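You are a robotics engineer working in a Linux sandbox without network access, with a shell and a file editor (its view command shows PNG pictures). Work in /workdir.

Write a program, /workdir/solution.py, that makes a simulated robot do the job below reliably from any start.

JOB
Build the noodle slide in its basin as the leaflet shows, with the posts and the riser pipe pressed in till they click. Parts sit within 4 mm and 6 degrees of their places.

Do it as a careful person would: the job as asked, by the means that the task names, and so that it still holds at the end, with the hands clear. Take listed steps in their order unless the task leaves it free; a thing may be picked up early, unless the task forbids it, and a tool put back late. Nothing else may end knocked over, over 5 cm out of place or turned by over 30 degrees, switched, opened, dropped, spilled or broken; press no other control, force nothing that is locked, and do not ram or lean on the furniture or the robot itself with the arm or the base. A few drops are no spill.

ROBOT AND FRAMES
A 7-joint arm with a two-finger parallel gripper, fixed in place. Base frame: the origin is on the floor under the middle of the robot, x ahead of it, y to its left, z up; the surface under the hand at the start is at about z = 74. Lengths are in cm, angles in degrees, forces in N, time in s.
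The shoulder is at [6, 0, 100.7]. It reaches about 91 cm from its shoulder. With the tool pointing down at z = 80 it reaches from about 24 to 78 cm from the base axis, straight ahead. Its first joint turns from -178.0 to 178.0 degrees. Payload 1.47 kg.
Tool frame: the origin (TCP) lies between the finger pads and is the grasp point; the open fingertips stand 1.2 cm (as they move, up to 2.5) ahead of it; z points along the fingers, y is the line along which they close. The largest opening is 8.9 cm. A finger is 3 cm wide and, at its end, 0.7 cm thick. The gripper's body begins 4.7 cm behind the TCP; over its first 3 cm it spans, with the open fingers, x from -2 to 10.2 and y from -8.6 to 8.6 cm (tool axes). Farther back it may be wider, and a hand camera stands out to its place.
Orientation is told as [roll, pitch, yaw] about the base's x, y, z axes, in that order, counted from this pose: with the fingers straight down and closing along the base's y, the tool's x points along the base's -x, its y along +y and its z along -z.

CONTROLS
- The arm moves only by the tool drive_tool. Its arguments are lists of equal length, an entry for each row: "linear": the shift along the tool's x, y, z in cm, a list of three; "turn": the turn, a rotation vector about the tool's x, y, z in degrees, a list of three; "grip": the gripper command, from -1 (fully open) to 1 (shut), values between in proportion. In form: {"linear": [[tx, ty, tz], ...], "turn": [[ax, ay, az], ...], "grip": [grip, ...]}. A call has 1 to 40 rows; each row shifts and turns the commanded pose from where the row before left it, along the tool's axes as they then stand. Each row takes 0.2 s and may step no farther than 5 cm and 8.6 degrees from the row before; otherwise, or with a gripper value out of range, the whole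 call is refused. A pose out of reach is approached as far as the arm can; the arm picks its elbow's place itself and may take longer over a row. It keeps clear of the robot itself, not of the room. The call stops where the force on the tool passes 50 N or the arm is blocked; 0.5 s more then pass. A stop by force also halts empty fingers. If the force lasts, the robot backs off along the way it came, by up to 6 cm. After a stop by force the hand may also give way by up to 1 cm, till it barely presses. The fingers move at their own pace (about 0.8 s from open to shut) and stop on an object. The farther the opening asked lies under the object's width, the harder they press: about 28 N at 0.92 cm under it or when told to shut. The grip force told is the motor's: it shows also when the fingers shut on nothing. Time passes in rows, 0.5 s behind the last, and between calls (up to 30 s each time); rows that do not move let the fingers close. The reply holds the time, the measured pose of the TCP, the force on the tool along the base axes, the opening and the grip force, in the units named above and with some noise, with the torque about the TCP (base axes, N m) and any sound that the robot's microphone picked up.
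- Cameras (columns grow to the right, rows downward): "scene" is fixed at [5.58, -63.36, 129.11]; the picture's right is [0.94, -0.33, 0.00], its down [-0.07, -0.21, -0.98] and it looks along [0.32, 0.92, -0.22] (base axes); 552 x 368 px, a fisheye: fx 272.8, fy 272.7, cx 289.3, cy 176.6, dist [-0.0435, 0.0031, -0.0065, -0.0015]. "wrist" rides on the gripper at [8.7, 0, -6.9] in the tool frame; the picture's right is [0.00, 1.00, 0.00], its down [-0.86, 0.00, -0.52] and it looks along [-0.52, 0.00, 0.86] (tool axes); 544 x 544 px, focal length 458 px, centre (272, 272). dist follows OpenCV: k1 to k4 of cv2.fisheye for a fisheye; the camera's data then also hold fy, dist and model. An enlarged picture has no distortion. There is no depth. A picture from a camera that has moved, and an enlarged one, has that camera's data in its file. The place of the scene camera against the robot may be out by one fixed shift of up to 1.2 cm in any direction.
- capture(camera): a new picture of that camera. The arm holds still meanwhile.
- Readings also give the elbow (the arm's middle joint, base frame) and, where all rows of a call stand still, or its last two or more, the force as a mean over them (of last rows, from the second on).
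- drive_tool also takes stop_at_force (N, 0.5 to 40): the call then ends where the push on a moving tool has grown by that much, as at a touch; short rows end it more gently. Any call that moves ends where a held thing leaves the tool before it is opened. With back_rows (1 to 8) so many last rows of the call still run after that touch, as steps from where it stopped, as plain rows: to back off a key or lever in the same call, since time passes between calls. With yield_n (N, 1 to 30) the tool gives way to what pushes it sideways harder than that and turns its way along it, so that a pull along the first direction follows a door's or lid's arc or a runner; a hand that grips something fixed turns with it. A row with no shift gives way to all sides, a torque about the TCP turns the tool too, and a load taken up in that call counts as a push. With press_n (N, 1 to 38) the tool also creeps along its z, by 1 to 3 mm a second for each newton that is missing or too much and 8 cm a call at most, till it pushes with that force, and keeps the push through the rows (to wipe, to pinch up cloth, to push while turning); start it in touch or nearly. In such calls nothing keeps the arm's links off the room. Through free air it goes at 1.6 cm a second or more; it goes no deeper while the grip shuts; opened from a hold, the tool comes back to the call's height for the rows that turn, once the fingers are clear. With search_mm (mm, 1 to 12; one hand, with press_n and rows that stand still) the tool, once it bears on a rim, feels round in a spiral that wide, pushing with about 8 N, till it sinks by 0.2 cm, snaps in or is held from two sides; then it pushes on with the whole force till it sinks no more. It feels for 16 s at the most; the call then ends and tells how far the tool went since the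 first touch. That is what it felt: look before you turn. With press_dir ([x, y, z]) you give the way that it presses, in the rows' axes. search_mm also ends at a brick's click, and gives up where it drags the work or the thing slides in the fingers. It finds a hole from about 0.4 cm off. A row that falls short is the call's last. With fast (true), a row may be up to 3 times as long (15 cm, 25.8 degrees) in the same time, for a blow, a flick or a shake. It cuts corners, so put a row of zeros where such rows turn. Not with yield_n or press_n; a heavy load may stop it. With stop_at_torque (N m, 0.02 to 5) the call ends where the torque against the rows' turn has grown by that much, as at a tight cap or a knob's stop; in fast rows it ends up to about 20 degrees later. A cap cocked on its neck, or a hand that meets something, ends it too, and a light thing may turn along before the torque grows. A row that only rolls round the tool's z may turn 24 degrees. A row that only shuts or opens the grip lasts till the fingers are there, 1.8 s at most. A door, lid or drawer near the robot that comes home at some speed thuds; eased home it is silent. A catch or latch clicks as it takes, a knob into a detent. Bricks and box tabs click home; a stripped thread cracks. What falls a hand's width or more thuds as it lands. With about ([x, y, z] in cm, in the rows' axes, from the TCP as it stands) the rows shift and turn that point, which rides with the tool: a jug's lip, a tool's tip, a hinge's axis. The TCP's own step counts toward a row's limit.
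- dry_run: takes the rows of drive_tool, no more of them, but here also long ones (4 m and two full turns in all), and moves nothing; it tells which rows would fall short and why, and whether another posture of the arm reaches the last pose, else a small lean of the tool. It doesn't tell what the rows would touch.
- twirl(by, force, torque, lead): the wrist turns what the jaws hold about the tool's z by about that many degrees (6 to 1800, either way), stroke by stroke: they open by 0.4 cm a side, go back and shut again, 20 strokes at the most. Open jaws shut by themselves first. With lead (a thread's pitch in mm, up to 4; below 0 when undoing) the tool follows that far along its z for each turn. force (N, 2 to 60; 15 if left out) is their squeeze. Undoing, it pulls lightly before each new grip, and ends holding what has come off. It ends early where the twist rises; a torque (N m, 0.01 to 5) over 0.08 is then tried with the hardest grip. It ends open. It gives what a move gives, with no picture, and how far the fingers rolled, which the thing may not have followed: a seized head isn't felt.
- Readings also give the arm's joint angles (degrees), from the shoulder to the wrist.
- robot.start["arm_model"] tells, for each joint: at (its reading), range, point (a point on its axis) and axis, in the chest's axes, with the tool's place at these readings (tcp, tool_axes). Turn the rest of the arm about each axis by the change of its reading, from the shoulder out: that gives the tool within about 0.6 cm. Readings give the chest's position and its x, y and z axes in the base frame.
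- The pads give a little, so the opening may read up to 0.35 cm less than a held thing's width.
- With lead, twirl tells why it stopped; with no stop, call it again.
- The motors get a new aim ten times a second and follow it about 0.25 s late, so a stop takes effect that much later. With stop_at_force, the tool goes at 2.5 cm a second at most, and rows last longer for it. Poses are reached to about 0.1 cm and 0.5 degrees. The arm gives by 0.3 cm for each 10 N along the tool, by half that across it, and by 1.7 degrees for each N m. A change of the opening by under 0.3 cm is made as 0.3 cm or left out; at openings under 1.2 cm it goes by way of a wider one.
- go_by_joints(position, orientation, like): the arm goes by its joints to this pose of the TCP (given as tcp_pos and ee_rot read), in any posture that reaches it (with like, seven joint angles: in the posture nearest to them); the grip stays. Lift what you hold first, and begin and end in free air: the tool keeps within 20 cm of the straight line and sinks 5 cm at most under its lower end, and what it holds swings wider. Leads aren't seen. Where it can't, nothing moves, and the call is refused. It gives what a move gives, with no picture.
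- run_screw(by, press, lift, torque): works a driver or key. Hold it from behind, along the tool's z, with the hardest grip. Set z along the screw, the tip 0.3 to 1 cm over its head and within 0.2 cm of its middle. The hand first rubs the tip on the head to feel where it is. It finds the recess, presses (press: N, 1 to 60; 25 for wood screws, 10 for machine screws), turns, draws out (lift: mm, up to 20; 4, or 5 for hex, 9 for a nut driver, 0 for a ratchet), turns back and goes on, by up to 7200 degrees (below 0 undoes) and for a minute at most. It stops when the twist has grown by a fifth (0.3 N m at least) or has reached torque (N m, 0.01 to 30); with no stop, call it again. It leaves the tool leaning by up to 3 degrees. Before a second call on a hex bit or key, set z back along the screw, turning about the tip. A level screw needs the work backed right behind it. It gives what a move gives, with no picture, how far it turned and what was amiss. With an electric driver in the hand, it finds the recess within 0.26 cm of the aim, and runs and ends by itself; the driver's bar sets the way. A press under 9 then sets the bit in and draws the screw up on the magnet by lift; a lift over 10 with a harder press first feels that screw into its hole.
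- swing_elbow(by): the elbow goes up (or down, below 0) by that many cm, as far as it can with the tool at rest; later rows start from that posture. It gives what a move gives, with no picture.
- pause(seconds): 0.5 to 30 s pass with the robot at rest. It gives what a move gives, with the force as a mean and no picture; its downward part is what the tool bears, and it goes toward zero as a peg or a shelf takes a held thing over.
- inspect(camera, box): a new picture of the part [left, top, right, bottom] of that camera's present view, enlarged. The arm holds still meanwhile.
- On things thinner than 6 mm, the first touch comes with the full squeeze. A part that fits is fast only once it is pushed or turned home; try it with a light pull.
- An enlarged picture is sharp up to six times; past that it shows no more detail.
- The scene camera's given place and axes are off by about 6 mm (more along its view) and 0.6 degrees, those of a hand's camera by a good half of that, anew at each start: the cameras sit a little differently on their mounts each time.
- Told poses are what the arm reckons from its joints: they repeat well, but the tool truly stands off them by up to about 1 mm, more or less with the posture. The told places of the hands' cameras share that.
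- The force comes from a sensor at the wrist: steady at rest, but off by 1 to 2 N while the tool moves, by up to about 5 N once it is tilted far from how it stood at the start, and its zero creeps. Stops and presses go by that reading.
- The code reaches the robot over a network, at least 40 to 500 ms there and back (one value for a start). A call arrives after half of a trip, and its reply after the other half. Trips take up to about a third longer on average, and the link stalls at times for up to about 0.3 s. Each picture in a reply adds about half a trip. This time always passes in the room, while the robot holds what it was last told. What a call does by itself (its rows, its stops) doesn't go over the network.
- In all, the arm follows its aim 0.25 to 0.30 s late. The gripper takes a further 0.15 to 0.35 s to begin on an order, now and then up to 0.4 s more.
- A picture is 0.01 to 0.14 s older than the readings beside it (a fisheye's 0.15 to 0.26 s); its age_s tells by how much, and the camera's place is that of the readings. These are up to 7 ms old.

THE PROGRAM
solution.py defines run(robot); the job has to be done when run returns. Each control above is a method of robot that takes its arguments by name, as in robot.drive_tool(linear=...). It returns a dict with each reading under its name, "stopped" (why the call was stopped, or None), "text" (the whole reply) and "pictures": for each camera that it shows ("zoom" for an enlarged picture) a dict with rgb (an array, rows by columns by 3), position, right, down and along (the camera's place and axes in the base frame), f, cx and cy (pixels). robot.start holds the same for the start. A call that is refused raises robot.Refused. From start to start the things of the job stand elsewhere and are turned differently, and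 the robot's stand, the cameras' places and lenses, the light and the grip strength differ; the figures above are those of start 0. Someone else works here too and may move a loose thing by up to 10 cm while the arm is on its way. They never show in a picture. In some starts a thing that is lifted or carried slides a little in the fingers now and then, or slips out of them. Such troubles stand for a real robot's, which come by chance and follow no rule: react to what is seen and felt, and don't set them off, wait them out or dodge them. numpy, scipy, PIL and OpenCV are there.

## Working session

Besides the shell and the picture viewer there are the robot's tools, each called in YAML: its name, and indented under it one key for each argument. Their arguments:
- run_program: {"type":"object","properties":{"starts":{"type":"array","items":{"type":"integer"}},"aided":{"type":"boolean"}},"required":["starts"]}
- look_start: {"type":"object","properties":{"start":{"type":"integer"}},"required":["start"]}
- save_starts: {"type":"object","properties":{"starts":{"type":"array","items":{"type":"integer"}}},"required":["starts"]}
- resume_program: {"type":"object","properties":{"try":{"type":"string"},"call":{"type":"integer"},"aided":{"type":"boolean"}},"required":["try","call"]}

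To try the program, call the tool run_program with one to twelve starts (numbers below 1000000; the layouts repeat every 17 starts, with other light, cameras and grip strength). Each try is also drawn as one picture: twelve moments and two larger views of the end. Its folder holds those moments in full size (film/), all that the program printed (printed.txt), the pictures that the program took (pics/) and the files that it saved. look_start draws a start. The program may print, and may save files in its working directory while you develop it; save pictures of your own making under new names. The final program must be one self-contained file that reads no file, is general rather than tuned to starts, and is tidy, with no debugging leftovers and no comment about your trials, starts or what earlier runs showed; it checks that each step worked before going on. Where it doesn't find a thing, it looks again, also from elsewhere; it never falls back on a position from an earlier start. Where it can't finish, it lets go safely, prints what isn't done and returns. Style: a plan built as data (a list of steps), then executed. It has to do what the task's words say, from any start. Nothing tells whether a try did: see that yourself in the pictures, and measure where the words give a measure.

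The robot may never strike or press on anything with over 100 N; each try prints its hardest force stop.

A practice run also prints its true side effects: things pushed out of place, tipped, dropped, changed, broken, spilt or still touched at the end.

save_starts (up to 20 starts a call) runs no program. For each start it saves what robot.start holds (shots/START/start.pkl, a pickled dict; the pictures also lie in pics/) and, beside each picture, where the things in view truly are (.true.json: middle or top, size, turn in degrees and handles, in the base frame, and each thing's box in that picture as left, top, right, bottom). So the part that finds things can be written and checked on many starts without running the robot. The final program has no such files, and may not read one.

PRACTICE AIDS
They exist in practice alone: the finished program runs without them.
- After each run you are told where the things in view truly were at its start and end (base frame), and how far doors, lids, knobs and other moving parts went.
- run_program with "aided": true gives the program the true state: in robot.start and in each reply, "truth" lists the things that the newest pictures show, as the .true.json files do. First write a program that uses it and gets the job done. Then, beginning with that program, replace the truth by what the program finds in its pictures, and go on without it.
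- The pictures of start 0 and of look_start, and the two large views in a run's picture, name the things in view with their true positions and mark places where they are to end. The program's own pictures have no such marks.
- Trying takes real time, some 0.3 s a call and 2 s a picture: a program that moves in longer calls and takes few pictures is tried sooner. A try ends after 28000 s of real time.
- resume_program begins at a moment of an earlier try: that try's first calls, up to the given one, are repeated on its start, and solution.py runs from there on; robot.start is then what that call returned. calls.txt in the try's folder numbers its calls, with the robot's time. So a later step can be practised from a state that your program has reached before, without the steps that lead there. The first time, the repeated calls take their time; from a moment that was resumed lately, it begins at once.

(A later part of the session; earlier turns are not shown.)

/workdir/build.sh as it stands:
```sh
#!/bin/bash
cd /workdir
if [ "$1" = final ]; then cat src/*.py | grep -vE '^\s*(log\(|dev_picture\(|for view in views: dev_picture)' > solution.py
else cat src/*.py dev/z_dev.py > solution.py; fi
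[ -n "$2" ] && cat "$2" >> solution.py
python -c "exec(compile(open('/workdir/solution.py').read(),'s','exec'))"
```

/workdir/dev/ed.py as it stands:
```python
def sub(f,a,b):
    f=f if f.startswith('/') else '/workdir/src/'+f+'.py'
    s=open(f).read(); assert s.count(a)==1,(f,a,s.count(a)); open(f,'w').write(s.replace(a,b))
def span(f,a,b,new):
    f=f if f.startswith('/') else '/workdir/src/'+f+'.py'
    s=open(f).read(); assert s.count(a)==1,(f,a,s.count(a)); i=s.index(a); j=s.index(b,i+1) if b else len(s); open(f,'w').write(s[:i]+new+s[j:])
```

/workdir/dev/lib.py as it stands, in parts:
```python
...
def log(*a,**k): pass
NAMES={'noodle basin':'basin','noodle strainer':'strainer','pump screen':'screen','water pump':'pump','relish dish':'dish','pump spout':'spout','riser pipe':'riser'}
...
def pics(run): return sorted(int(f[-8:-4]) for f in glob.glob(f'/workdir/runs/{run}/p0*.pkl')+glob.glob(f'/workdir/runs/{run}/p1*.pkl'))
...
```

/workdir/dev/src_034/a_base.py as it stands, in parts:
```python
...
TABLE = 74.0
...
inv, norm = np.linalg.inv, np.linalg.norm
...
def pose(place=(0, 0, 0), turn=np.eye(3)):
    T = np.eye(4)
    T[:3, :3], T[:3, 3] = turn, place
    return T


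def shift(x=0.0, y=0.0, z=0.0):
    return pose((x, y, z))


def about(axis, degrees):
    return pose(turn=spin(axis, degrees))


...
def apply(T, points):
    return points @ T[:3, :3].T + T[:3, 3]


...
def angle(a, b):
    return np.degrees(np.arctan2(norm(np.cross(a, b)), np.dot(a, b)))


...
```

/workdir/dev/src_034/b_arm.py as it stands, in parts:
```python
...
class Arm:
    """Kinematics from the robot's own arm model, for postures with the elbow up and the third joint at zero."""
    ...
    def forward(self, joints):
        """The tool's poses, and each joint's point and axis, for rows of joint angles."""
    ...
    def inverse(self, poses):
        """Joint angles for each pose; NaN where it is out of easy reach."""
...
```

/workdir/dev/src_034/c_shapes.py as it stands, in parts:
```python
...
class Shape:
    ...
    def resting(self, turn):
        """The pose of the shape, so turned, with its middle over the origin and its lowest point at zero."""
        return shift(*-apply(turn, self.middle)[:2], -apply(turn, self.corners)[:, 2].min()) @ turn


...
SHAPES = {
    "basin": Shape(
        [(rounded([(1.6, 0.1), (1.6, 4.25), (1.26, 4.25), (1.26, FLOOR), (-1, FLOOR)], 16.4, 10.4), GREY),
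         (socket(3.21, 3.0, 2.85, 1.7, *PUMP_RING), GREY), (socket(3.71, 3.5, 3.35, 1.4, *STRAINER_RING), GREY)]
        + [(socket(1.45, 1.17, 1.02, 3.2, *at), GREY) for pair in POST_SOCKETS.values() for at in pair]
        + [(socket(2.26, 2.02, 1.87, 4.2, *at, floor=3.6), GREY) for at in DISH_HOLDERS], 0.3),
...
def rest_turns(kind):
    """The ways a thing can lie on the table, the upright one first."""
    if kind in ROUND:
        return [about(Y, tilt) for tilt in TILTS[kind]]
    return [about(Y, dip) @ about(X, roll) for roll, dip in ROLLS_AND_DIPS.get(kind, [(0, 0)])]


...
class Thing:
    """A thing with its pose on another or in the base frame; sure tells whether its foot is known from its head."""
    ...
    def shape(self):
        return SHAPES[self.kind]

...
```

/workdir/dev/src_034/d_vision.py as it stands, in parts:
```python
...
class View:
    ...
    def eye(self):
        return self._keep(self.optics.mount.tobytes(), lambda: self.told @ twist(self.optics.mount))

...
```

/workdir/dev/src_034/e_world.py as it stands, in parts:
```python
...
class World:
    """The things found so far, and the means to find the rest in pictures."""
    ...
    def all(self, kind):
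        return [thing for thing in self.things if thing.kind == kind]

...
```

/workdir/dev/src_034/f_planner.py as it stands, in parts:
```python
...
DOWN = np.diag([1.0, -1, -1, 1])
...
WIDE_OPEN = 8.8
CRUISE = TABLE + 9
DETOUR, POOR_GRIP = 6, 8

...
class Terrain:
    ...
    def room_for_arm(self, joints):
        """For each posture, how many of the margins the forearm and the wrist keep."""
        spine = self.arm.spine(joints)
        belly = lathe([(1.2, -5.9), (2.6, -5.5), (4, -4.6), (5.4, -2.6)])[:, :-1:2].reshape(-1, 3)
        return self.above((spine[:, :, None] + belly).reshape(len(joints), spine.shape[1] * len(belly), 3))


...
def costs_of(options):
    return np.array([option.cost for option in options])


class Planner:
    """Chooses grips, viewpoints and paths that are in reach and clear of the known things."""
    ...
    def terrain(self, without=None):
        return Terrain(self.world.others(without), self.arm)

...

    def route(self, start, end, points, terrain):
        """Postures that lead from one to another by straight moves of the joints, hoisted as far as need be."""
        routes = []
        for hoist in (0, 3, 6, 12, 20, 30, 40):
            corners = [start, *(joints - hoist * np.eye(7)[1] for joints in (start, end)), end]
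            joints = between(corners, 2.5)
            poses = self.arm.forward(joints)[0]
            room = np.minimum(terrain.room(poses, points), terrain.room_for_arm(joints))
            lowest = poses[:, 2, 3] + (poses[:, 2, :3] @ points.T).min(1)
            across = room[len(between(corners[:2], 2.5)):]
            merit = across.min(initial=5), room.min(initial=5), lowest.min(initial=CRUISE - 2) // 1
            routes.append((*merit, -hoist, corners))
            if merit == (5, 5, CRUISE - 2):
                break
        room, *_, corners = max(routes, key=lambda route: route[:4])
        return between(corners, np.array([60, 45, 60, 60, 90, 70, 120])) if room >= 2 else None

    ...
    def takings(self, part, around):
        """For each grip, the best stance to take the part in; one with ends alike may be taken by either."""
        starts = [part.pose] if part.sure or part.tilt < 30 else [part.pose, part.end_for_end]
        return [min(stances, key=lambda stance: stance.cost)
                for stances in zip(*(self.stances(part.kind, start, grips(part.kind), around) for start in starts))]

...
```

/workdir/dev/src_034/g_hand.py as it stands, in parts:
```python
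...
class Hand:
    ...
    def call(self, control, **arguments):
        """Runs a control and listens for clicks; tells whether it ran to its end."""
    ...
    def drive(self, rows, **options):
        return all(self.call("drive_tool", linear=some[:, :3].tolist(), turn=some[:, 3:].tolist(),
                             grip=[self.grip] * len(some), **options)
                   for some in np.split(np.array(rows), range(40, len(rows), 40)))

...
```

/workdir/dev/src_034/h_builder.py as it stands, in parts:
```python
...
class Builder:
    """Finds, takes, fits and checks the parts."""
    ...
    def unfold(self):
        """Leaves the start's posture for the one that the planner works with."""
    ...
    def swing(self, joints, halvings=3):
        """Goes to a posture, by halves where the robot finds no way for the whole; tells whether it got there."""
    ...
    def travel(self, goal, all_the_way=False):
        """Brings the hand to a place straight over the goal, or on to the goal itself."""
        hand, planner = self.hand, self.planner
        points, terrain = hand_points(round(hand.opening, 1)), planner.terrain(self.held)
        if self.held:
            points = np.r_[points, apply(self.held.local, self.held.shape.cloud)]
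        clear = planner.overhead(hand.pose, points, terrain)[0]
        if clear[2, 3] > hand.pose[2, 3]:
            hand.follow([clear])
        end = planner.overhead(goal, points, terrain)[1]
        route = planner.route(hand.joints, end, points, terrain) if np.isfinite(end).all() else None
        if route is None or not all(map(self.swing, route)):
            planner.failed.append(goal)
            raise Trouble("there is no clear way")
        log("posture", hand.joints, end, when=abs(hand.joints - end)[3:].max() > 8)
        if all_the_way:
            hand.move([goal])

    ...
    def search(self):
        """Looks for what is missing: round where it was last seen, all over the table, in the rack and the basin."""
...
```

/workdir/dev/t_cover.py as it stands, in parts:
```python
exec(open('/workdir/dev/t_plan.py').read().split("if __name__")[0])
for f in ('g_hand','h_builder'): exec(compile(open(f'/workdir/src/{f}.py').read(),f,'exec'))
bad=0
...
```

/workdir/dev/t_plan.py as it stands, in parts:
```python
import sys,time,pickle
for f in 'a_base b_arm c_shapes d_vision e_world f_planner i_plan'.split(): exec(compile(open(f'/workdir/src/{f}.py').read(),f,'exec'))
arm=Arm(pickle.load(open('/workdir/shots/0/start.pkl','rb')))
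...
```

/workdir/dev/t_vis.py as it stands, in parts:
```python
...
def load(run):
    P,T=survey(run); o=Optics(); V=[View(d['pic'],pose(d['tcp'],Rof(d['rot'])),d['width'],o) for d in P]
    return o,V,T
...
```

run_program:
  starts: [41,42,43,44,45,46]

```text
start 41: the program ran to its end; ended at 1133 s after 635 calls; force stops 0; side effects: none; picture: runs/034_start41/film.png
truly, at the start (base frame, cm): noodle basin middle [46.5, 20.5, 76.1], turned -79.0 degrees; long chute middle [44.4, 45.2, 76.7], turned -179.0 degrees; short chute middle [37.4, 67.3, 76.5], turned 148.0 degrees; long chute middle [44.7, 52.9, 76.7], turned -176.0 degrees; relish dish middle [25.6, 35.8, 75.6], turned -149.0 degrees; relish dish middle [24.7, 65.4, 75.6], turned -78.0 degrees; relish dish middle [21.5, 54.2, 75.6], turned 35.0 degrees; pump screen middle [31.6, -21.5, 75.8], turned -45.0 degrees; water pump middle [70.1, -20.7, 77.6], turned 38.0 degrees; pump spout middle [54.9, 63.4, 75.8], turned 165.0 degrees; noodle strainer middle [38.7, -8.9, 76.2], turned -88.0 degrees; short post middle [42.3, -28.1, 75.0], turned -32.0 degrees; medium post middle [48.1, -17.5, 80.0], turned -90.0 degrees; medium post middle [53.3, -5.0, 80.0], turned -90.0 degrees; tall post middle [53.3, -10.0, 82.3], turned -90.0 degrees; tall post middle [53.3, -15.0, 82.3], turned -90.0 degrees
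truly, at the end (base frame, cm): noodle basin middle [46.4, 20.2, 76.1], turned -79.0 degrees; long chute middle [40.2, 15.6, 81.8], turned 101.0 degrees; short chute middle [50.8, 9.1, 86.7], turned -169.0 degrees; long chute middle [53.3, 21.9, 91.3], turned -79.0 degrees; relish dish middle [47.7, 14.1, 79.2], turned -84.0 degrees; relish dish middle [46.7, 19.1, 79.2], turned -28.0 degrees; relish dish middle [45.8, 24.1, 79.2], turned -57.0 degrees; pump screen middle [50.7, 34.7, 76.6], turned 86.0 degrees; water pump middle [50.7, 34.7, 78.4], turned 90.0 degrees; pump spout middle [51.1, 32.8, 97.0], turned -78.0 degrees; noodle strainer middle [38.3, 30.1, 77.0], turned 81.0 degrees; medium post middle [54.1, 9.7, 80.1], turned -94.0 degrees; medium post middle [47.4, 8.4, 80.1], turned -169.0 degrees; tall post middle [54.3, 16.5, 82.3], turned -8.0 degrees; tall post middle [52.2, 27.3, 82.3], turned -52.0 degrees; riser pipe middle [50.7, 34.7, 88.7], turned 28.0 degrees
Trying again: the short post does not click.
The noodle slide is built.

start 42: the program ran to its end; ended at 1214 s after 636 calls; force stops 0; side effects: none; picture: runs/034_start42/film.png
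truly, at the start (base frame, cm): noodle basin middle [42.9, 15.3, 76.1], turned -91.0 degrees; long chute middle [59.9, 30.6, 76.7], turned -90.0 degrees; short chute middle [61.6, 62.9, 76.5], turned 70.0 degrees; long chute middle [50.7, 47.5, 76.7], turned 180.0 degrees; relish dish middle [41.4, 54.6, 75.6], turned 65.0 degrees; relish dish middle [36.6, 65.7, 75.6], turned 76.0 degrees; relish dish middle [34.0, 46.0, 75.6], turned 164.0 degrees; pump screen middle [60.3, -34.3, 75.8], turned 131.0 degrees; water pump middle [66.0, -15.1, 77.6], turned -140.0 degrees; pump spout middle [44.5, 39.6, 75.8], turned -169.0 degrees; noodle strainer middle [35.5, -14.9, 76.2], turned -120.0 degrees; short post middle [59.4, 6.8, 75.0], turned -15.0 degrees; short post middle [40.6, -25.3, 75.0], turned 83.0 degrees; medium post middle [53.1, -22.5, 80.0], turned -90.0 degrees; medium post middle [58.3, -10.0, 80.0], turned -90.0 degrees; tall post middle [58.3, -15.0, 82.3], turned -90.0 degrees
truly, at the end (base frame, cm): noodle basin middle [42.6, 14.6, 76.1], turned -90.0 degrees; long chute middle [49.7, 14.8, 91.3], turned -90.0 degrees; short chute middle [44.7, 2.8, 86.7], turned 180.0 degrees; long chute middle [35.6, 11.3, 81.8], turned 90.0 degrees; relish dish middle [42.6, 13.5, 79.2], turned 60.0 degrees; relish dish middle [42.6, 8.3, 79.2], turned -169.0 degrees; relish dish middle [42.7, 18.6, 79.2], turned 111.0 degrees; pump screen middle [49.7, 28.1, 76.6], turned -178.0 degrees; water pump middle [49.7, 28.0, 78.4], turned -63.0 degrees; pump spout middle [49.7, 26.1, 97.0], turned -90.0 degrees; noodle strainer middle [36.5, 25.9, 77.0], turned -11.0 degrees; medium post middle [48.1, 2.8, 80.1], turned -103.0 degrees; medium post middle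 [41.3, 2.8, 80.1], turned -175.0 degrees; tall post middle [49.6, 9.4, 82.3], turned -22.0 degrees; tall post middle [49.7, 20.4, 82.3], turned -51.0 degrees; riser pipe middle [49.7, 28.0, 88.7], turned 25.0 degrees
Trying again: the short post does not click.
Trying again: the short post does not click.
The noodle slide is built.

start 43: the program ran to its end; ended at 1266 s after 696 calls; force stops 0; side effects: none; picture: runs/034_start43/film.png
truly, at the start (base frame, cm): noodle basin middle [48.5, 15.5, 76.1], turned -88.0 degrees; long chute middle [52.3, 39.6, 76.7], turned 176.0 degrees; short chute middle [64.0, 56.4, 76.5], turned -172.0 degrees; long chute middle [50.7, 47.5, 76.7], turned 180.0 degrees; relish dish middle [31.2, 31.9, 75.6], turned -49.0 degrees; relish dish middle [32.9, 65.3, 75.6], turned -15.0 degrees; relish dish middle [28.6, 45.9, 75.6], turned -84.0 degrees; pump screen middle [32.7, -15.3, 75.8], turned -128.0 degrees; water pump middle [30.7, -26.1, 77.6], turned -78.0 degrees; pump spout middle [41.5, 62.0, 75.8], turned -156.0 degrees; noodle strainer middle [43.3, -14.5, 76.2], turned -91.0 degrees; short post middle [73.0, -17.9, 75.0], turned -159.0 degrees; short post middle [69.0, -30.3, 75.0], turned -135.0 degrees; medium post middle [54.6, -21.4, 80.0], turned -90.0 degrees; medium post middle [59.7, -8.9, 80.0], turned -90.0 degrees; tall post middle [59.8, -13.9, 82.3], turned -90.0 degrees
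truly, at the end (base frame, cm): noodle basin middle [48.5, 15.1, 76.1], turned -87.0 degrees; long chute middle [41.6, 11.3, 81.8], turned 93.0 degrees; short chute middle [51.2, 3.4, 86.7], turned -177.0 degrees; long chute middle [55.5, 15.8, 91.3], turned -87.0 degrees; relish dish middle [48.8, 8.7, 79.2], turned -127.0 degrees; relish dish middle [48.5, 13.9, 79.2], turned -42.0 degrees; relish dish middle [48.3, 19.1, 79.2], turned -161.0 degrees; pump screen middle [54.8, 29.0, 76.6], turned -2.0 degrees; water pump middle [54.9, 29.1, 78.4], turned 6.0 degrees; pump spout middle [54.9, 27.1, 97.0], turned -88.0 degrees; noodle strainer middle [41.8, 26.0, 77.0], turned -152.0 degrees; medium post middle [54.6, 3.6, 80.1], turned -101.0 degrees; medium post middle [47.8, 3.2, 80.1], turned -165.0 degrees; tall post middle [55.7, 10.2, 82.3], turned -9.0 degrees; tall post middle [55.1, 21.2, 82.3], turned -60.0 degrees; riser pipe middle [54.9, 29.1, 88.7], turned 28.0 degrees
Trying again: the dish is not where it was.
Trying again: the short post does not click.
Trying again: the short post does not click.
Trying again: the long chute is not where it was.
The noodle slide is built.

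start 44: the program ran to its end; ended at 1608 s after 765 calls; force stops 0; side effects: none; picture: runs/034_start44/film.png
truly, at the start (base frame, cm): noodle basin middle [47.2, 12.4, 76.1], turned 20.0 degrees; long chute middle [50.7, 34.5, 76.7], turned 180.0 degrees; short chute middle [61.2, 59.7, 76.5], turned 108.0 degrees; long chute middle [51.6, 41.5, 76.7], turned -175.0 degrees; relish dish middle [48.6, 51.5, 75.6], turned 111.0 degrees; relish dish middle [33.4, 42.2, 75.6], turned -116.0 degrees; relish dish middle [38.7, 53.1, 75.6], turned 91.0 degrees; pump screen middle [31.3, -30.2, 75.8], turned -20.0 degrees; water pump middle [44.6, -26.4, 77.6], turned 92.0 degrees; pump spout middle [40.3, 62.4, 75.8], turned -94.0 degrees; noodle strainer middle [34.8, -15.2, 76.2], turned 117.0 degrees; short post middle [51.3, -9.7, 75.0], turned 21.0 degrees; short post middle [63.9, -21.0, 75.0], turned 144.0 degrees; medium post middle [50.8, -28.4, 80.0], turned -90.0 degrees; medium post middle [56.0, -15.9, 80.0], turned -90.0 degrees; tall post middle [56.0, -20.9, 82.3], turned -90.0 degrees
truly, at the end (base frame, cm): noodle basin middle [47.1, 11.4, 76.1], turned 17.0 degrees; long chute middle [44.8, 18.0, 91.3], turned 17.0 degrees; short chute middle [57.8, 16.8, 86.7], turned -73.0 degrees; long chute middle [52.3, 5.6, 81.8], turned -163.0 degrees; relish dish middle [48.3, 11.8, 79.2], turned 35.0 degrees; relish dish middle [53.3, 13.3, 79.2], turned -134.0 degrees; relish dish middle [43.4, 10.3, 79.2], turned 71.0 degrees; pump screen middle [32.3, 14.3, 76.6], turned 49.0 degrees; water pump middle [32.3, 14.3, 78.4], turned 178.0 degrees; pump spout middle [34.2, 14.8, 97.0], turned 14.0 degrees; noodle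 strainer middle [38.3, 2.3, 77.0], turned 153.0 degrees; medium post middle [56.9, 20.0, 80.1], turned -56.0 degrees; medium post middle [58.8, 13.5, 80.1], turned 178.0 degrees; tall post middle [50.1, 19.6, 82.3], turned -45.0 degrees; tall post middle [39.6, 16.4, 82.3], turned 12.0 degrees; riser pipe middle [32.3, 14.3, 88.7], turned 7.0 degrees
Trying again: the screen is not where it was.
Trying again: the short post does not click.
Trying again: the short chute is not where it was.
Trying again: the spout does not go into its seat.
The noodle slide is built.

start 45: the program ran to its end; ended at 1426 s after 784 calls; force stops 0; side effects: none; picture: runs/034_start45/film.png
truly, at the start (base frame, cm): noodle basin middle [49.6, 21.7, 76.1], turned -91.0 degrees; long chute middle [50.7, 44.5, 76.7], turned 180.0 degrees; short chute middle [57.9, 60.3, 76.5], turned -174.0 degrees; long chute middle [52.4, 53.1, 76.7], turned -180.0 degrees; relish dish middle [28.6, 18.6, 75.6], turned -155.0 degrees; relish dish middle [35.8, 69.6, 75.6], turned -82.0 degrees; relish dish middle [31.7, 59.4, 75.6], turned 180.0 degrees; pump screen middle [28.7, -26.0, 75.8], turned 158.0 degrees; water pump middle [30.6, 0.7, 77.6], turned 154.0 degrees; pump spout middle [47.2, 72.1, 75.8], turned 168.0 degrees; noodle strainer middle [44.6, -30.7, 76.2], turned -101.0 degrees; short post middle [61.7, -5.9, 75.0], turned -161.0 degrees; short post middle [45.2, -4.3, 75.8], turned -89.0 degrees; medium post middle [49.1, -17.3, 80.0], turned -79.0 degrees; medium post middle [51.8, -4.0, 80.0], turned -79.0 degrees; tall post middle [52.7, -8.9, 82.3], turned -79.0 degrees
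truly, at the end (base frame, cm): noodle basin middle [49.6, 21.0, 76.1], turned -90.0 degrees; long chute middle [56.6, 21.3, 91.3], turned -90.0 degrees; short chute middle [51.7, 9.2, 86.7], turned 180.0 degrees; long chute middle [42.5, 17.8, 81.8], turned 90.0 degrees; relish dish middle [49.7, 19.8, 79.2], turned -117.0 degrees; relish dish middle [49.6, 14.6, 79.2], turned -72.0 degrees; relish dish middle [49.6, 25.1, 79.2], turned -159.0 degrees; pump screen middle [56.7, 34.5, 76.6], turned -76.0 degrees; water pump middle [56.7, 34.4, 78.4], turned -150.0 degrees; pump spout middle [62.5, 66.9, 75.1], turned 6.0 degrees; noodle strainer middle [43.6, 32.3, 77.0], turned 26.0 degrees; medium post middle [55.0, 9.2, 80.1], turned -105.0 degrees; medium post middle [48.2, 9.2, 80.1], turned -151.0 degrees; tall post middle [56.6, 15.8, 82.3], turned -23.0 degrees; tall post middle [56.6, 26.8, 82.3], turned -58.0 degrees; riser pipe middle [56.7, 34.4, 88.7], turned 29.0 degrees
Trying again: the pump is not where it was.
Trying again: the short post does not click.
Trying again: it slipped out of the fingers.
Trying again: there is no way to take the spout.
Trying again: there is no way to take the spout.
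Trying again: there is no way to take the spout.
Trying again: there is no way to take the spout.
Trying again: there is no way to take the spout.
Trying again: there is no way to take the spout.
Stopping: too many attempts.
Not done: step 11 (spout)

start 46: the program ran to its end; ended at 1455 s after 673 calls; force stops 0; side effects: none; picture: runs/034_start46/film.png
truly, at the start (base frame, cm): noodle basin middle [51.6, 20.5, 76.1], turned -94.0 degrees; long chute middle [61.0, 46.0, 76.7], turned 176.0 degrees; short chute middle [64.6, 64.7, 76.5], turned 89.0 degrees; long chute middle [43.1, 64.6, 76.7], turned -16.0 degrees; relish dish middle [30.2, 20.7, 75.6], turned 48.0 degrees; relish dish middle [27.9, 30.1, 75.6], turned -87.0 degrees; relish dish middle [37.7, 46.0, 75.6], turned -134.0 degrees; pump screen middle [42.2, -18.5, 75.8], turned -158.0 degrees; water pump middle [30.3, 0.2, 77.6], turned -78.0 degrees; pump spout middle [30.9, 38.2, 75.8], turned -165.0 degrees; noodle strainer middle [41.4, -6.0, 76.2], turned -94.0 degrees; short post middle [55.7, -31.9, 75.0], turned -151.0 degrees; short post middle [47.4, -17.8, 75.0], turned 164.0 degrees; medium post middle [53.1, -17.9, 80.0], turned -79.0 degrees; medium post middle [55.9, -4.7, 80.0], turned -79.0 degrees; tall post middle [56.8, -9.6, 82.3], turned -79.0 degrees
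truly, at the end (base frame, cm): noodle basin middle [50.8, 19.1, 76.1], turned -95.0 degrees; long chute middle [43.5, 16.4, 81.8], turned 85.0 degrees; short chute middle [51.8, 7.1, 86.7], turned 176.0 degrees; long chute middle [57.8, 18.8, 91.3], turned -95.0 degrees; relish dish middle [51.2, 23.1, 79.2], turned -27.0 degrees; relish dish middle [50.7, 17.9, 79.2], turned -75.0 degrees; relish dish middle [50.3, 12.8, 79.2], turned -123.0 degrees; pump screen middle [59.0, 31.9, 76.6], turned -58.0 degrees; water pump middle [59.0, 31.9, 78.4], turned -50.0 degrees; pump spout middle [58.9, 30.0, 97.0], turned -94.0 degrees; noodle strainer middle [45.6, 30.8, 77.0], turned 7.0 degrees; medium post middle [55.2, 6.9, 80.1], turned -108.0 degrees; medium post middle [48.4, 7.5, 80.1], turned 18.0 degrees; tall post middle [57.3, 13.3, 82.3], turned -27.0 degrees; tall post middle [58.2, 24.3, 82.3], turned -56.0 degrees; riser pipe middle [59.0, 31.9, 88.7], turned 36.0 degrees
Trying again: the short post does not click.
The noodle slide is built.
```

View /workdir/runs/034_start45/film.png

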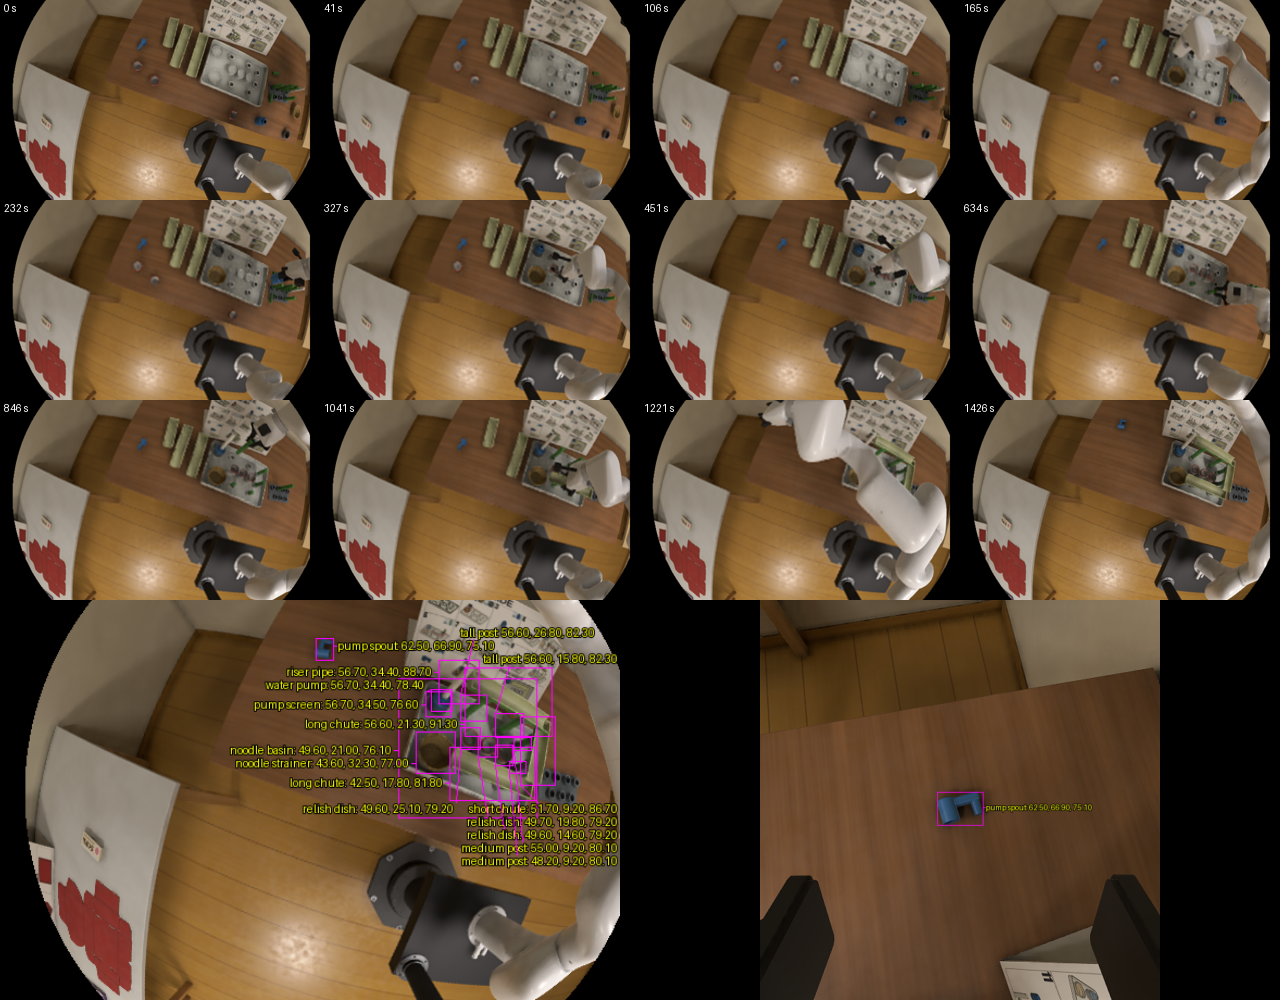

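```bash
cd /workdir; ls runs/034_start45 | head; ls runs/034_start45/pics | tail -40 | tr '\n' ' '; sed -n '625,700p' runs/034_start45/calls.txt | tr '\n' ';'; cat dev/resume.sh
```

```text
calls.txt
film
film.png
pics
printed.txt
solution.py
764_wrist.json 764_wrist.png 768_wrist.json 768_wrist.png 774_wrist.json 774_wrist.png 777_wrist.json 777_wrist.png 780_wrist.json 780_wrist.png 784_wrist.json 784_wrist.png 787_wrist.json 787_wrist.png 793_wrist.json 793_wrist.png 796_wrist.json 796_wrist.png 799_wrist.json 799_wrist.png 804_wrist.json 804_wrist.png 808_wrist.json 808_wrist.png 814_wrist.json 814_wrist.png 817_wrist.json 817_wrist.png 820_wrist.json 820_wrist.png 824_wrist.json 824_wrist.png 828_wrist.json 828_wrist.png 834_wrist.json 834_wrist.png 837_wrist.json 837_wrist.png 840_wrist.json 840_wrist.png 625 1174.6 s go_by_joints;626 1175.7 s go_by_joints;627 1175.9 s capture;628 1180.4 s drive_tool;629 1180.6 s capture;630 1182.3 s drive_tool;631 1183.2 s drive_tool;632 1184.1 s drive_tool;633 1188.8 s drive_tool;634 1190.2 s drive_tool;635 1192.1 s drive_tool;636 1192.3 s capture;637 1194.0 s go_by_joints;638 1195.9 s go_by_joints;639 1196.9 s go_by_joints;640 1197.8 s drive_tool;641 1197.9 s capture;642 1204.9 s drive_tool;643 1206.4 s go_by_joints;644 1209.1 s drive_tool;645 1209.3 s capture;646 1212.5 s drive_tool;647 1213.4 s drive_tool;648 1214.3 s drive_tool;649 1216.3 s drive_tool;650 1218.0 s drive_tool;651 1219.1 s drive_tool;652 1220.7 s go_by_joints;653 1222.9 s pause;654 1224.8 s drive_tool;655 1226.1 s drive_tool;656 1226.9 s drive_tool;657 1230.0 s go_by_joints;658 1230.8 s drive_tool;659 1231.0 s capture;660 1233.2 s go_by_joints;661 1234.0 s drive_tool;662 1234.2 s capture;663 1236.4 s go_by_joints;664 1237.3 s drive_tool;665 1237.4 s capture;666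 1243.6 s go_by_joints;667 1245.7 s go_by_joints;668 1246.8 s drive_tool;669 1246.9 s capture;670 1248.2 s go_by_joints;671 1249.1 s drive_tool;672 1249.3 s capture;673 1252.7 s pause;674 1254.8 s drive_tool;675 1255.7 s drive_tool;676 1257.1 s go_by_joints;677 1258.0 s drive_tool;678 1258.2 s capture;679 1260.2 s go_by_joints;680 1261.1 s drive_tool;681 1261.3 s capture;682 1263.4 s go_by_joints;683 1264.4 s drive_tool;684 1264.6 s capture;685 1270.9 s go_by_joints;686 1272.9 s go_by_joints;687 1274.0 s drive_tool;688 1274.1 s capture;689 1275.4 s go_by_joints;690 1276.5 s drive_tool;691 1276.6 s capture;692 1280.1 s pause;693 1282.2 s drive_tool;694 1283.0 s drive_tool;695 1284.5 s go_by_joints;696 1285.5 s drive_tool;697 1285.6 s capture;698 1287.7 s go_by_joints;699 1288.7 s drive_tool;700 1288.9 s capture;#!/bin/bash
# resume.sh RUN N : dev build that goes on from picture N of RUN
cd /workdir
python - "$1" "$2" > /tmp/res.py <<'PY'
import sys,pickle,base64
d=pickle.load(open(f'/workdir/runs/{sys.argv[1]}/p{int(sys.argv[2]):04d}.pkl','rb'))
print(f'''
import base64
def _resume(self):
    s = pickle.loads(base64.b64decode({base64.b64encode(pickle.dumps(d['state']))!r})); w = self.world
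    w.optics.mount, w.optics.white, w.table = s['mount'], s['white'], s['table']
    w.spread = s.get('spread') or (w.table[0] + (8, 15), w.table[1] - (30, 15))
    w.things = [Thing(k, l, sure=u) for (k, l, _), u in zip(s['things'], s['sure'])]
    for t, (_, _, on) in zip(w.things, s['things']):
        t.on = self.hand if on == 'hand' else None if on is None else w.things[on]
        if on == 'hand': self.held = t
    self.done = {{PLAN[i]: w.things[j] for i, j in s['done'].items()}}
    self.hand.grip = 1.0 if self.held else 1 - 2 * self.hand.opening / 8.89
    self.stance = Stance(opening=self.hand.opening)
    if self.held: self.recover()
    else: self.hand.follow([shift(z=5) @ self.hand.pose])
Builder.find_everything = _resume
''')
PY
[ -n "$3" ] && cat "$3" >> /tmp/res.py
./build.sh dev /tmp/res.py
```

```bash
cd /workdir && cat > dev/t_slips.py <<'EOF'
exec(open('/workdir/dev/lib.py').read())
import re,os
for f in sorted(glob.glob('/workdir/runs/*/log.txt')):
    run=f.split('/')[-2]; L=open(f).read().split('\n')
    if any('DROP' in l for l in L): continue
    for i,l in enumerate(L):
        if 'slipped out' not in l: continue
        n=int(l.split()[0][1:])
        g=next((x for x in L[i::-1] if ' gripped ' in x),None)
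        if not g: continue
        kind=re.search(r'gripped ([a-z ]+) \d',g)[1]; n0=int(g.split()[0][1:])
        P=[p for p in pics(run) if p<n0]
        start=None
        if P and n0-P[-1]<8:
            d=pickle.load(open(f'/workdir/runs/{run}/p{P[-1]:04d}.pkl','rb')); start=d['hand'][:3,3]
        m=next((re.search(r'match '+kind+r' \((.*?)\) (\S+)',x) for x in L[i:i+40] if re.search(r'match '+kind+r' \(.*c0\.[7-9]|match '+kind+r' \(.*c1\.',x)),None)
        end=np.array(m[1].split(),float) if m else None
        r=lambda p: round(norm(p[:2]-(6,0))) if p is not None else None
        print(run,kind,'calls after grip',n-n0,'dt',int(l.split()[1][:-1])-int(g.split()[1][:-1]),'r',r(start),'->',r(end),'moved',round(norm((end-start)[:2])) if start is not None and end is not None else None,'tilt',m and m[2])
EOF
python dev/t_slips.py
```

```text
017_start4 long chute calls after grip 1 dt 2 r 70 -> 72 moved 4 tilt 0.00
017_start6 dish calls after grip 1 dt 2 r 53 -> 53 moved 0 tilt 0.00
020_start11 short post calls after grip 2 dt 3 r 57 -> 59 moved 7 tilt 90.00
020_start16 pump calls after grip 3 dt 5 r 40 -> 44 moved 15 tilt 0.00
021_start13 pump calls after grip 2 dt 3 r 36 -> 37 moved 5 tilt 0.00
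021_start13 pump calls after grip 30 dt 47 r 36 -> None moved None tilt None
021_start13 short chute calls after grip 1 dt 2 r 74 -> 77 moved 5 tilt 0.00
021_start7 long chute calls after grip 1 dt 2 r 66 -> 69 moved 4 tilt 0.00
021_start7 spout calls after grip 3 dt 5 r 43 -> 48 moved 33 tilt 0.00
029_start0 short post calls after grip 3 dt 4 r 39 -> 36 moved 8 tilt 90.00
029_start0 long chute calls after grip 1 dt 2 r 57 -> 61 moved 4 tilt 0.00
029_start0 long chute calls after grip 5 dt 6 r 77 -> 77 moved 4 tilt 77.00
029_start13 long chute calls after grip 2 dt 3 r 66 -> 68 moved 8 tilt 77.00
029_start13 long chute calls after grip 1 dt 2 r 62 -> 68 moved 6 tilt 77.00
029_start13 long chute calls after grip 2 dt 3 r 65 -> 63 moved 2 tilt 0.00
029_start4 dish calls after grip 1 dt 2 r 72 -> 72 moved 0 tilt 0.00
029_start4 long chute calls after grip 3 dt 4 r 33 -> 43 moved 10 tilt 77.00
030_start27 pump calls after grip 1 dt 2 r 44 -> 44 moved 0 tilt 0.00
030_start28 pump calls after grip 1 dt 2 r 31 -> 31 moved 0 tilt 0.00
030_start28 pump calls after grip 1 dt 2 r 31 -> 33 moved 3 tilt 0.00
030_start28 pump calls after grip 3 dt 6 r 33 -> 50 moved 31 tilt 0.00
033_start39 short post calls after grip 2 dt 3 r 60 -> 62 moved 8 tilt 90.00
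```

```bash
cd /workdir && cat > /tmp/x_speed.py <<'EOF'

def run(robot):
    b = Builder(robot); hand = b.hand
    b.unfold()
    goal = pose(b.arm.shoulder * [1, 1, 0]) @ shift(65, 0, TABLE + 36) @ about(Y, -20) @ DOWN
    q = b.arm.inverse(goal)[0]; b.swing(q)
    t = hand.reading['t']; hand.call('pause', seconds=1.0); print('pause 1.0', round(hand.reading['t'] - t, 2))
    t = hand.reading['t']; hand.drive(np.zeros((1, 6))); print('row', round(hand.reading['t'] - t, 2))
    for j in (0, 6):
        out = []
        for d in (1, 2, 4, 6, 8, 12, 16, 30, 50):
            ts = []
            for s in (1, 0, -1, 0):
                t = hand.reading['t']; b.swing(q + s * d * np.eye(7)[j]); ts.append(hand.reading['t'] - t)
            out.append(f'{d}:{min(ts):.2f}')
        print('joint', j + 1, *out)
    print(hand.reading['text'])
EOF
./build.sh final /tmp/x_speed.py
```

```text
(no output)
```

run_program:
  starts: [45]
  aided: true

```text
start 45: the program ran to its end; ended at 101 s after 77 calls; force stops 0; side effects: none; picture: runs/035_start45/film.png
truly, at the start (base frame, cm): noodle basin middle [49.6, 21.7, 76.1], turned -91.0 degrees; long chute middle [50.7, 44.5, 76.7], turned 180.0 degrees; short chute middle [57.9, 60.3, 76.5], turned -174.0 degrees; long chute middle [52.4, 53.1, 76.7], turned -180.0 degrees; relish dish middle [28.6, 18.6, 75.6], turned -155.0 degrees; relish dish middle [35.8, 69.6, 75.6], turned -82.0 degrees; relish dish middle [31.7, 59.4, 75.6], turned 180.0 degrees; pump screen middle [28.7, -26.0, 75.8], turned 158.0 degrees; water pump middle [30.6, 0.7, 77.6], turned 154.0 degrees; pump spout middle [47.2, 72.1, 75.8], turned 168.0 degrees; noodle strainer middle [44.6, -30.7, 76.2], turned -101.0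 degrees; short post middle [61.7, -5.9, 75.0], turned -161.0 degrees; short post middle [45.2, -4.3, 75.8], turned -89.0 degrees; medium post middle [49.1, -17.3, 80.0], turned -79.0 degrees; medium post middle [51.8, -4.0, 80.0], turned -79.0 degrees; tall post middle [52.7, -8.9, 82.3], turned -79.0 degrees
truly, at the end (base frame, cm): noodle basin middle [49.6, 21.7, 76.1], turned -91.0 degrees; long chute middle [50.7, 44.5, 76.7], turned 180.0 degrees; short chute middle [57.9, 60.3, 76.5], turned -174.0 degrees; long chute middle [52.4, 53.1, 76.7], turned -180.0 degrees; relish dish middle [28.6, 18.6, 75.6], turned -155.0 degrees; relish dish middle [35.8, 69.6, 75.6], turned -82.0 degrees; relish dish middle [31.7, 59.4, 75.6], turned 180.0 degrees; pump screen middle [28.7, -26.0, 75.8], turned 158.0 degrees; water pump middle [30.6, 0.7, 77.6], turned 154.0 degrees; pump spout middle [47.2, 72.1, 75.8], turned 168.0 degrees; noodle strainer middle [44.6, -30.7, 76.2], turned -101.0 degrees; short post middle [61.7, -5.9, 75.0], turned -161.0 degrees; short post middle [45.2, -4.3, 75.8], turned -89.0 degrees; medium post middle [49.1, -17.3, 80.0], turned -79.0 degrees; medium post middle [51.8, -4.0, 80.0], turned -79.0 degrees; tall post middle [52.7, -8.9, 82.3], turned -79.0 degrees
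pause 1.0 1.7
row 0.8
joint 1 1:0.90 2:0.90 4:0.90 6:1.00 8:1.00 12:1.10 16:1.20 30:1.50 50:1.90
joint 7 1:0.90 2:0.90 4:0.90 6:1.00 8:1.00 12:1.10 16:1.20 30:1.40 50:1.80
t: 100.5
tcp_pos: [70.99, -0.03, 109.99]
ee_rot: [0.0, 20.1, 180.0]
ft_force: [0.4, 0.2, 0.1]
ft_torque: [-0.04, 0.04, -0.03]
gripper_width: 8.89
gripper_force: 0.0
joint angles: [-0.2, 18.9, 0.2, 77.5, -0.1, 63.5, 0.0]
elbow: [20.5, 0.01, 126.69]
chest position: [-0.0, -0.0, 100.69]
chest axes: [[1.0, 0.0, 0.0], [0.0, 1.0, 0.0], [0.0, 0.0, 1.0]]
```

```bash
cd /workdir && ls shots | tr '\n' ' '; cat > dev/t_reach.py <<'EOF'
exec(open('/workdir/dev/lib.py').read())
import json
from multiprocessing import Pool
R={}
for s in range(17):
    seen={}
    for f in glob.glob(f'/workdir/shots/{s}/pics/*.true.json'):
        d=json.load(open(f)); d=d if isinstance(d,list) else next(v for v in d.values() if isinstance(v,list))
        for o in d:
            c=o.get('centre') or o.get('middle')
            if c: seen[(o['name'],round(c[0]),round(c[1]))]=c
    for (n,_,_),c in seen.items(): R.setdefault(NAMES.get(n,n),[]).append(round(norm(np.array(c[:2])-(6,0))))
for k,v in R.items(): print(k,len(v),sorted(v)[-8:])
start=pickle.load(open('/workdir/shots/0/start.pkl','rb')); arm=Arm(start)
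def job(a):
    kind,i=a; turn=rest_turns(kind)[i]; W=World(); P=Planner(arm,W,None); T=P.terrain(); out=[]
    for yaw in range(0,360,45):
        lo,hi=60,92
        for _ in range(5):
            r=(lo+hi)/2; t=Thing(kind,shift(6+r,0,TABLE)@about(Z,yaw)@SHAPES[kind].resting(turn))
            if np.isfinite(costs_of(P.takings(t,T))).any(): lo=r
            else: hi=r
        out.append(int(lo))
    return kind,round(angle(turn[:3,2],Z)),out
with Pool(2) as p:
    for r in p.imap(job,[(k,i) for k in ('spout','short chute','long chute','dish','short post','pump','screen','strainer') for i in range(len(rest_turns(k)))]): print(*r)
EOF
time OMP_NUM_THREADS=1 python dev/t_reach.py
```

```text
0 1 10 1003 102 11 12 123456 13 14 15 16 17 2 3 34 4 5 5015 51 6 654321 68 7 777777 8 85 9 99994 basin 17 [44, 45, 45, 45, 49, 49, 50, 51]
long chute 34 [68, 69, 71, 72, 73, 74, 75, 75]
short chute 17 [81, 81, 82, 83, 84, 85, 87, 88]
dish 51 [71, 72, 72, 72, 73, 74, 76, 83]
screen 17 [44, 44, 45, 47, 50, 57, 64, 64]
pump 17 [44, 47, 47, 47, 52, 62, 67, 75]
spout 17 [71, 72, 76, 76, 79, 80, 82, 83]
strainer 17 [38, 39, 39, 40, 40, 42, 43, 49]
short post 34 [62, 62, 66, 69, 69, 70, 73, 76]
medium post 33 [56, 56, 58, 59, 61, 61, 61, 65]
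tall post 18 [55, 56, 56, 56, 57, 59, 60, 64]
spout 0 [88, 84, 87, 84, 89, 84, 87, 84]
spout 90 [87, 83, 87, 83, 85, 83, 87, 83]
spout 90 [87, 83, 87, 83, 85, 83, 87, 83]
spout 177 [87, 84, 87, 84, 81, 84, 87, 84]
short chute 0 [91, 91, 83, 91, 91, 91, 83, 91]
short chute 77 [91, 87, 79, 87, 91, 91, 88, 91]
short chute 77 [91, 91, 88, 91, 91, 87, 79, 87]
short chute 176 [81, 89, 86, 89, 83, 89, 86, 89]
long chute 0 [91, 91, 83, 91, 91, 91, 83, 91]
long chute 77 [91, 89, 85, 89, 91, 91, 88, 91]
long chute 77 [91, 91, 88, 91, 91, 89, 85, 89]
long chute 176 [83, 91, 87, 87, 85, 87, 86, 91]
dish 0 [87, 87, 87, 87, 87, 87, 87, 87]
dish 70 [87, 85, 83, 86, 87, 86, 83, 85]
dish 90 [86, 85, 83, 86, 88, 86, 83, 85]
dish 180 [86, 86, 86, 86, 86, 86, 86, 86]
short post 0 [88, 88, 88, 88, 88, 88, 88, 88]
short post 90 [88, 84, 86, 84, 88, 84, 78, 84]
pump 0 [88, 88, 88, 88, 88, 88, 88, 88]
pump 90 [88, 85, 86, 86, 90, 86, 86, 85]
screen 0 [87, 87, 87, 87, 87, 87, 87, 87]
screen 90 [87, 86, 83, 87, 88, 87, 83, 86]
strainer 0 [88, 88, 88, 88, 88, 88, 88, 88]
strainer 66 [88, 87, 87, 89, 89, 89, 87, 87]
strainer 88 [90, 88, 86, 90, 90, 90, 86, 88]
strainer 180 [87, 87, 87, 87, 87, 87, 87, 87]
real	1m47.893s
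user	3m23.071s
sys	0m3.334s
```

```bash
cd /workdir && PYTHONPATH=dev python - <<'EOF'
from ed import *
sub('f_planner','''CRUISE = TABLE + 9
''','''CRUISE, EASY_REACH, CARRYING_STRIDE = TABLE + 9, 73, 7
''')
sub('f_planner','''    def route(self, start, end, points, terrain):
''','''    def drawn_in(self, joints, points, terrain):
        """Postures that fold a stretched arm till the hand is in easy reach, rising a little, while the way is clear."""
        folded = joints + np.outer(np.arange(0, 70, 2.5), np.eye(7)[3])
        offsets = self.arm.forward(folded)[0][:, :3, 3] - self.arm.shoulder
        spans = norm(offsets, axis=1)
        heights = offsets[0, 2] + (spans[0] - spans) / 2
        folded[:, 1] -= np.degrees(np.arcsin(np.clip(heights / spans, -1, 1)) - np.arcsin(offsets[:, 2] / spans))
        room = np.minimum(terrain.room(self.arm.forward(folded)[0], points), terrain.room_for_arm(folded))
        return folded[np.logical_and.accumulate((room >= 4) & (spans > EASY_REACH))][5::5]

    def strides(self, start, route):
        """The route in legs so short that the arm gathers little speed on them."""
        corners = np.r_[[start], route]
        lengths = norm(np.diff(self.arm.forward(corners)[0][:, :3, 3], axis=0), axis=1)
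        return np.concatenate([np.linspace(a, b, int(length / CARRYING_STRIDE) + 2)[1:]
                               for a, b, length in zip(corners, corners[1:], lengths)])

    def route(self, start, end, points, terrain):
''')
sub('h_builder','''        """Brings the hand to a place straight over the goal, or on to the goal itself."""
''','''        """Brings the hand to a place straight over the goal, or on to the goal itself; gently, if it holds a part."""
''')
sub('h_builder','''            points = np.r_[points, apply(self.held.local, self.held.shape.cloud)]
''','''            points = np.r_[points, apply(self.held.local, self.held.shape.cloud)]
            for joints in planner.drawn_in(hand.joints, points, terrain):
                self.swing(joints)
''')
sub('h_builder','''        if route is None or not all(map(self.swing, route)):
''','''        if route is None or not all(map(self.swing, planner.strides(hand.joints, route) if self.held else route)):
''')
EOF
cat dev/t_plan.py
```

```text
import sys,time,pickle
for f in 'a_base b_arm c_shapes d_vision e_world f_planner i_plan'.split(): exec(compile(open(f'/workdir/src/{f}.py').read(),f,'exec'))
arm=Arm(pickle.load(open('/workdir/shots/0/start.pkl','rb')))
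CAM=pose([8.68,0,-6.93],np.array([[0,1,0],[-0.8558,0,-0.5173],[-0.5173,0,0.8558]]).T)
def lean(T): return angle(-T[:3,2],Z)
def world(i):
    W=World(); th,W.table=pickle.load(open(f'/workdir/dev/world{i}.pkl','rb')); W.things=[Thing(k,p,sure=k!='short post') for k,p in th]; W.note_spread(); return W,Planner(arm,W,CAM),W.one('basin')
def chain(P,part,goal):
    out=[]
    for k in range(5):
        t0=time.time(); way=P.transfer(part,goal)
        if not np.isfinite(way.cost): out.append(f'FAIL {part.middle.round()}'); break
        st=P.stances(part.kind,way.place,[way.grip],P.terrain(part))[0]
        pts=np.r_[hand_points(way.grip.width),apply(inv(way.grip.tool),part.shape.cloud)]
        ter=P.terrain(part); r=P.route(P.overhead(way.stance.tool,pts,ter)[1],P.overhead(st.tool,pts,ter)[1],pts,ter)
        v=P.viewpoint(part.middle,24,way.stance.tool)
        out.append(f'{way.cost:.0f} w{way.grip.width:.1f} g{way.grip.cost:.0f} take {way.stance.cost:.0f}/{lean(way.stance.tool):.0f}{"s" if way.stance.slide else ""} put {st.cost:.0f}/{lean(st.tool):.0f}{"s" if st.slide else ""}'+(' NOROUTE' if r is None else '')+(' NOVIEW' if v is None else '')+(f' STAGE{angle(way.place[:3,2],Z):.0f}' if way.place is not goal else '')+f' {time.time()-t0:.1f}s')
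        part.local=way.place; part.sure=True
        if way.place is goal: break
    return ' > '.join(out)
if __name__=='__main__':
  for i in sys.argv[2:]:
    W,P,b=world(i); print(i)
    for s in PLAN:
        goal=b.pose@s.place; parts=[p for p in W.all(s.kind) if p.on is not b]
        if not parts: continue
        part=parts[0]; start=part.pose; mid=part.middle
        if sys.argv[1]=='tip':
            if len(parts)==1:
              for tilt,turn in list(enumerate(rest_turns(s.kind)))[1:]:
                spot=P.free_spots(part,P.terrain(part))[1]
                part.local=shift(*spot,TABLE)@about(Z,np.random.rand()*360)@part.shape.resting(turn); part.sure=s.kind not in ENDS_ALIKE
                print('  ',s.kind,tilt,chain(P,part,goal))
            if s.kind=='short post':
                part.local=goal; part.local=part.end_for_end; part.sure=True; print('   flip',chain(P,part,goal))
        else:
            o=chain(P,part,goal)
            if sys.argv[1]=='all' or any(c in o for c in('FAIL','NO','STAGE')) or float(o.split()[0])>9: print('  ',s.kind,o)
        part.local,part.on=s.place,b
```

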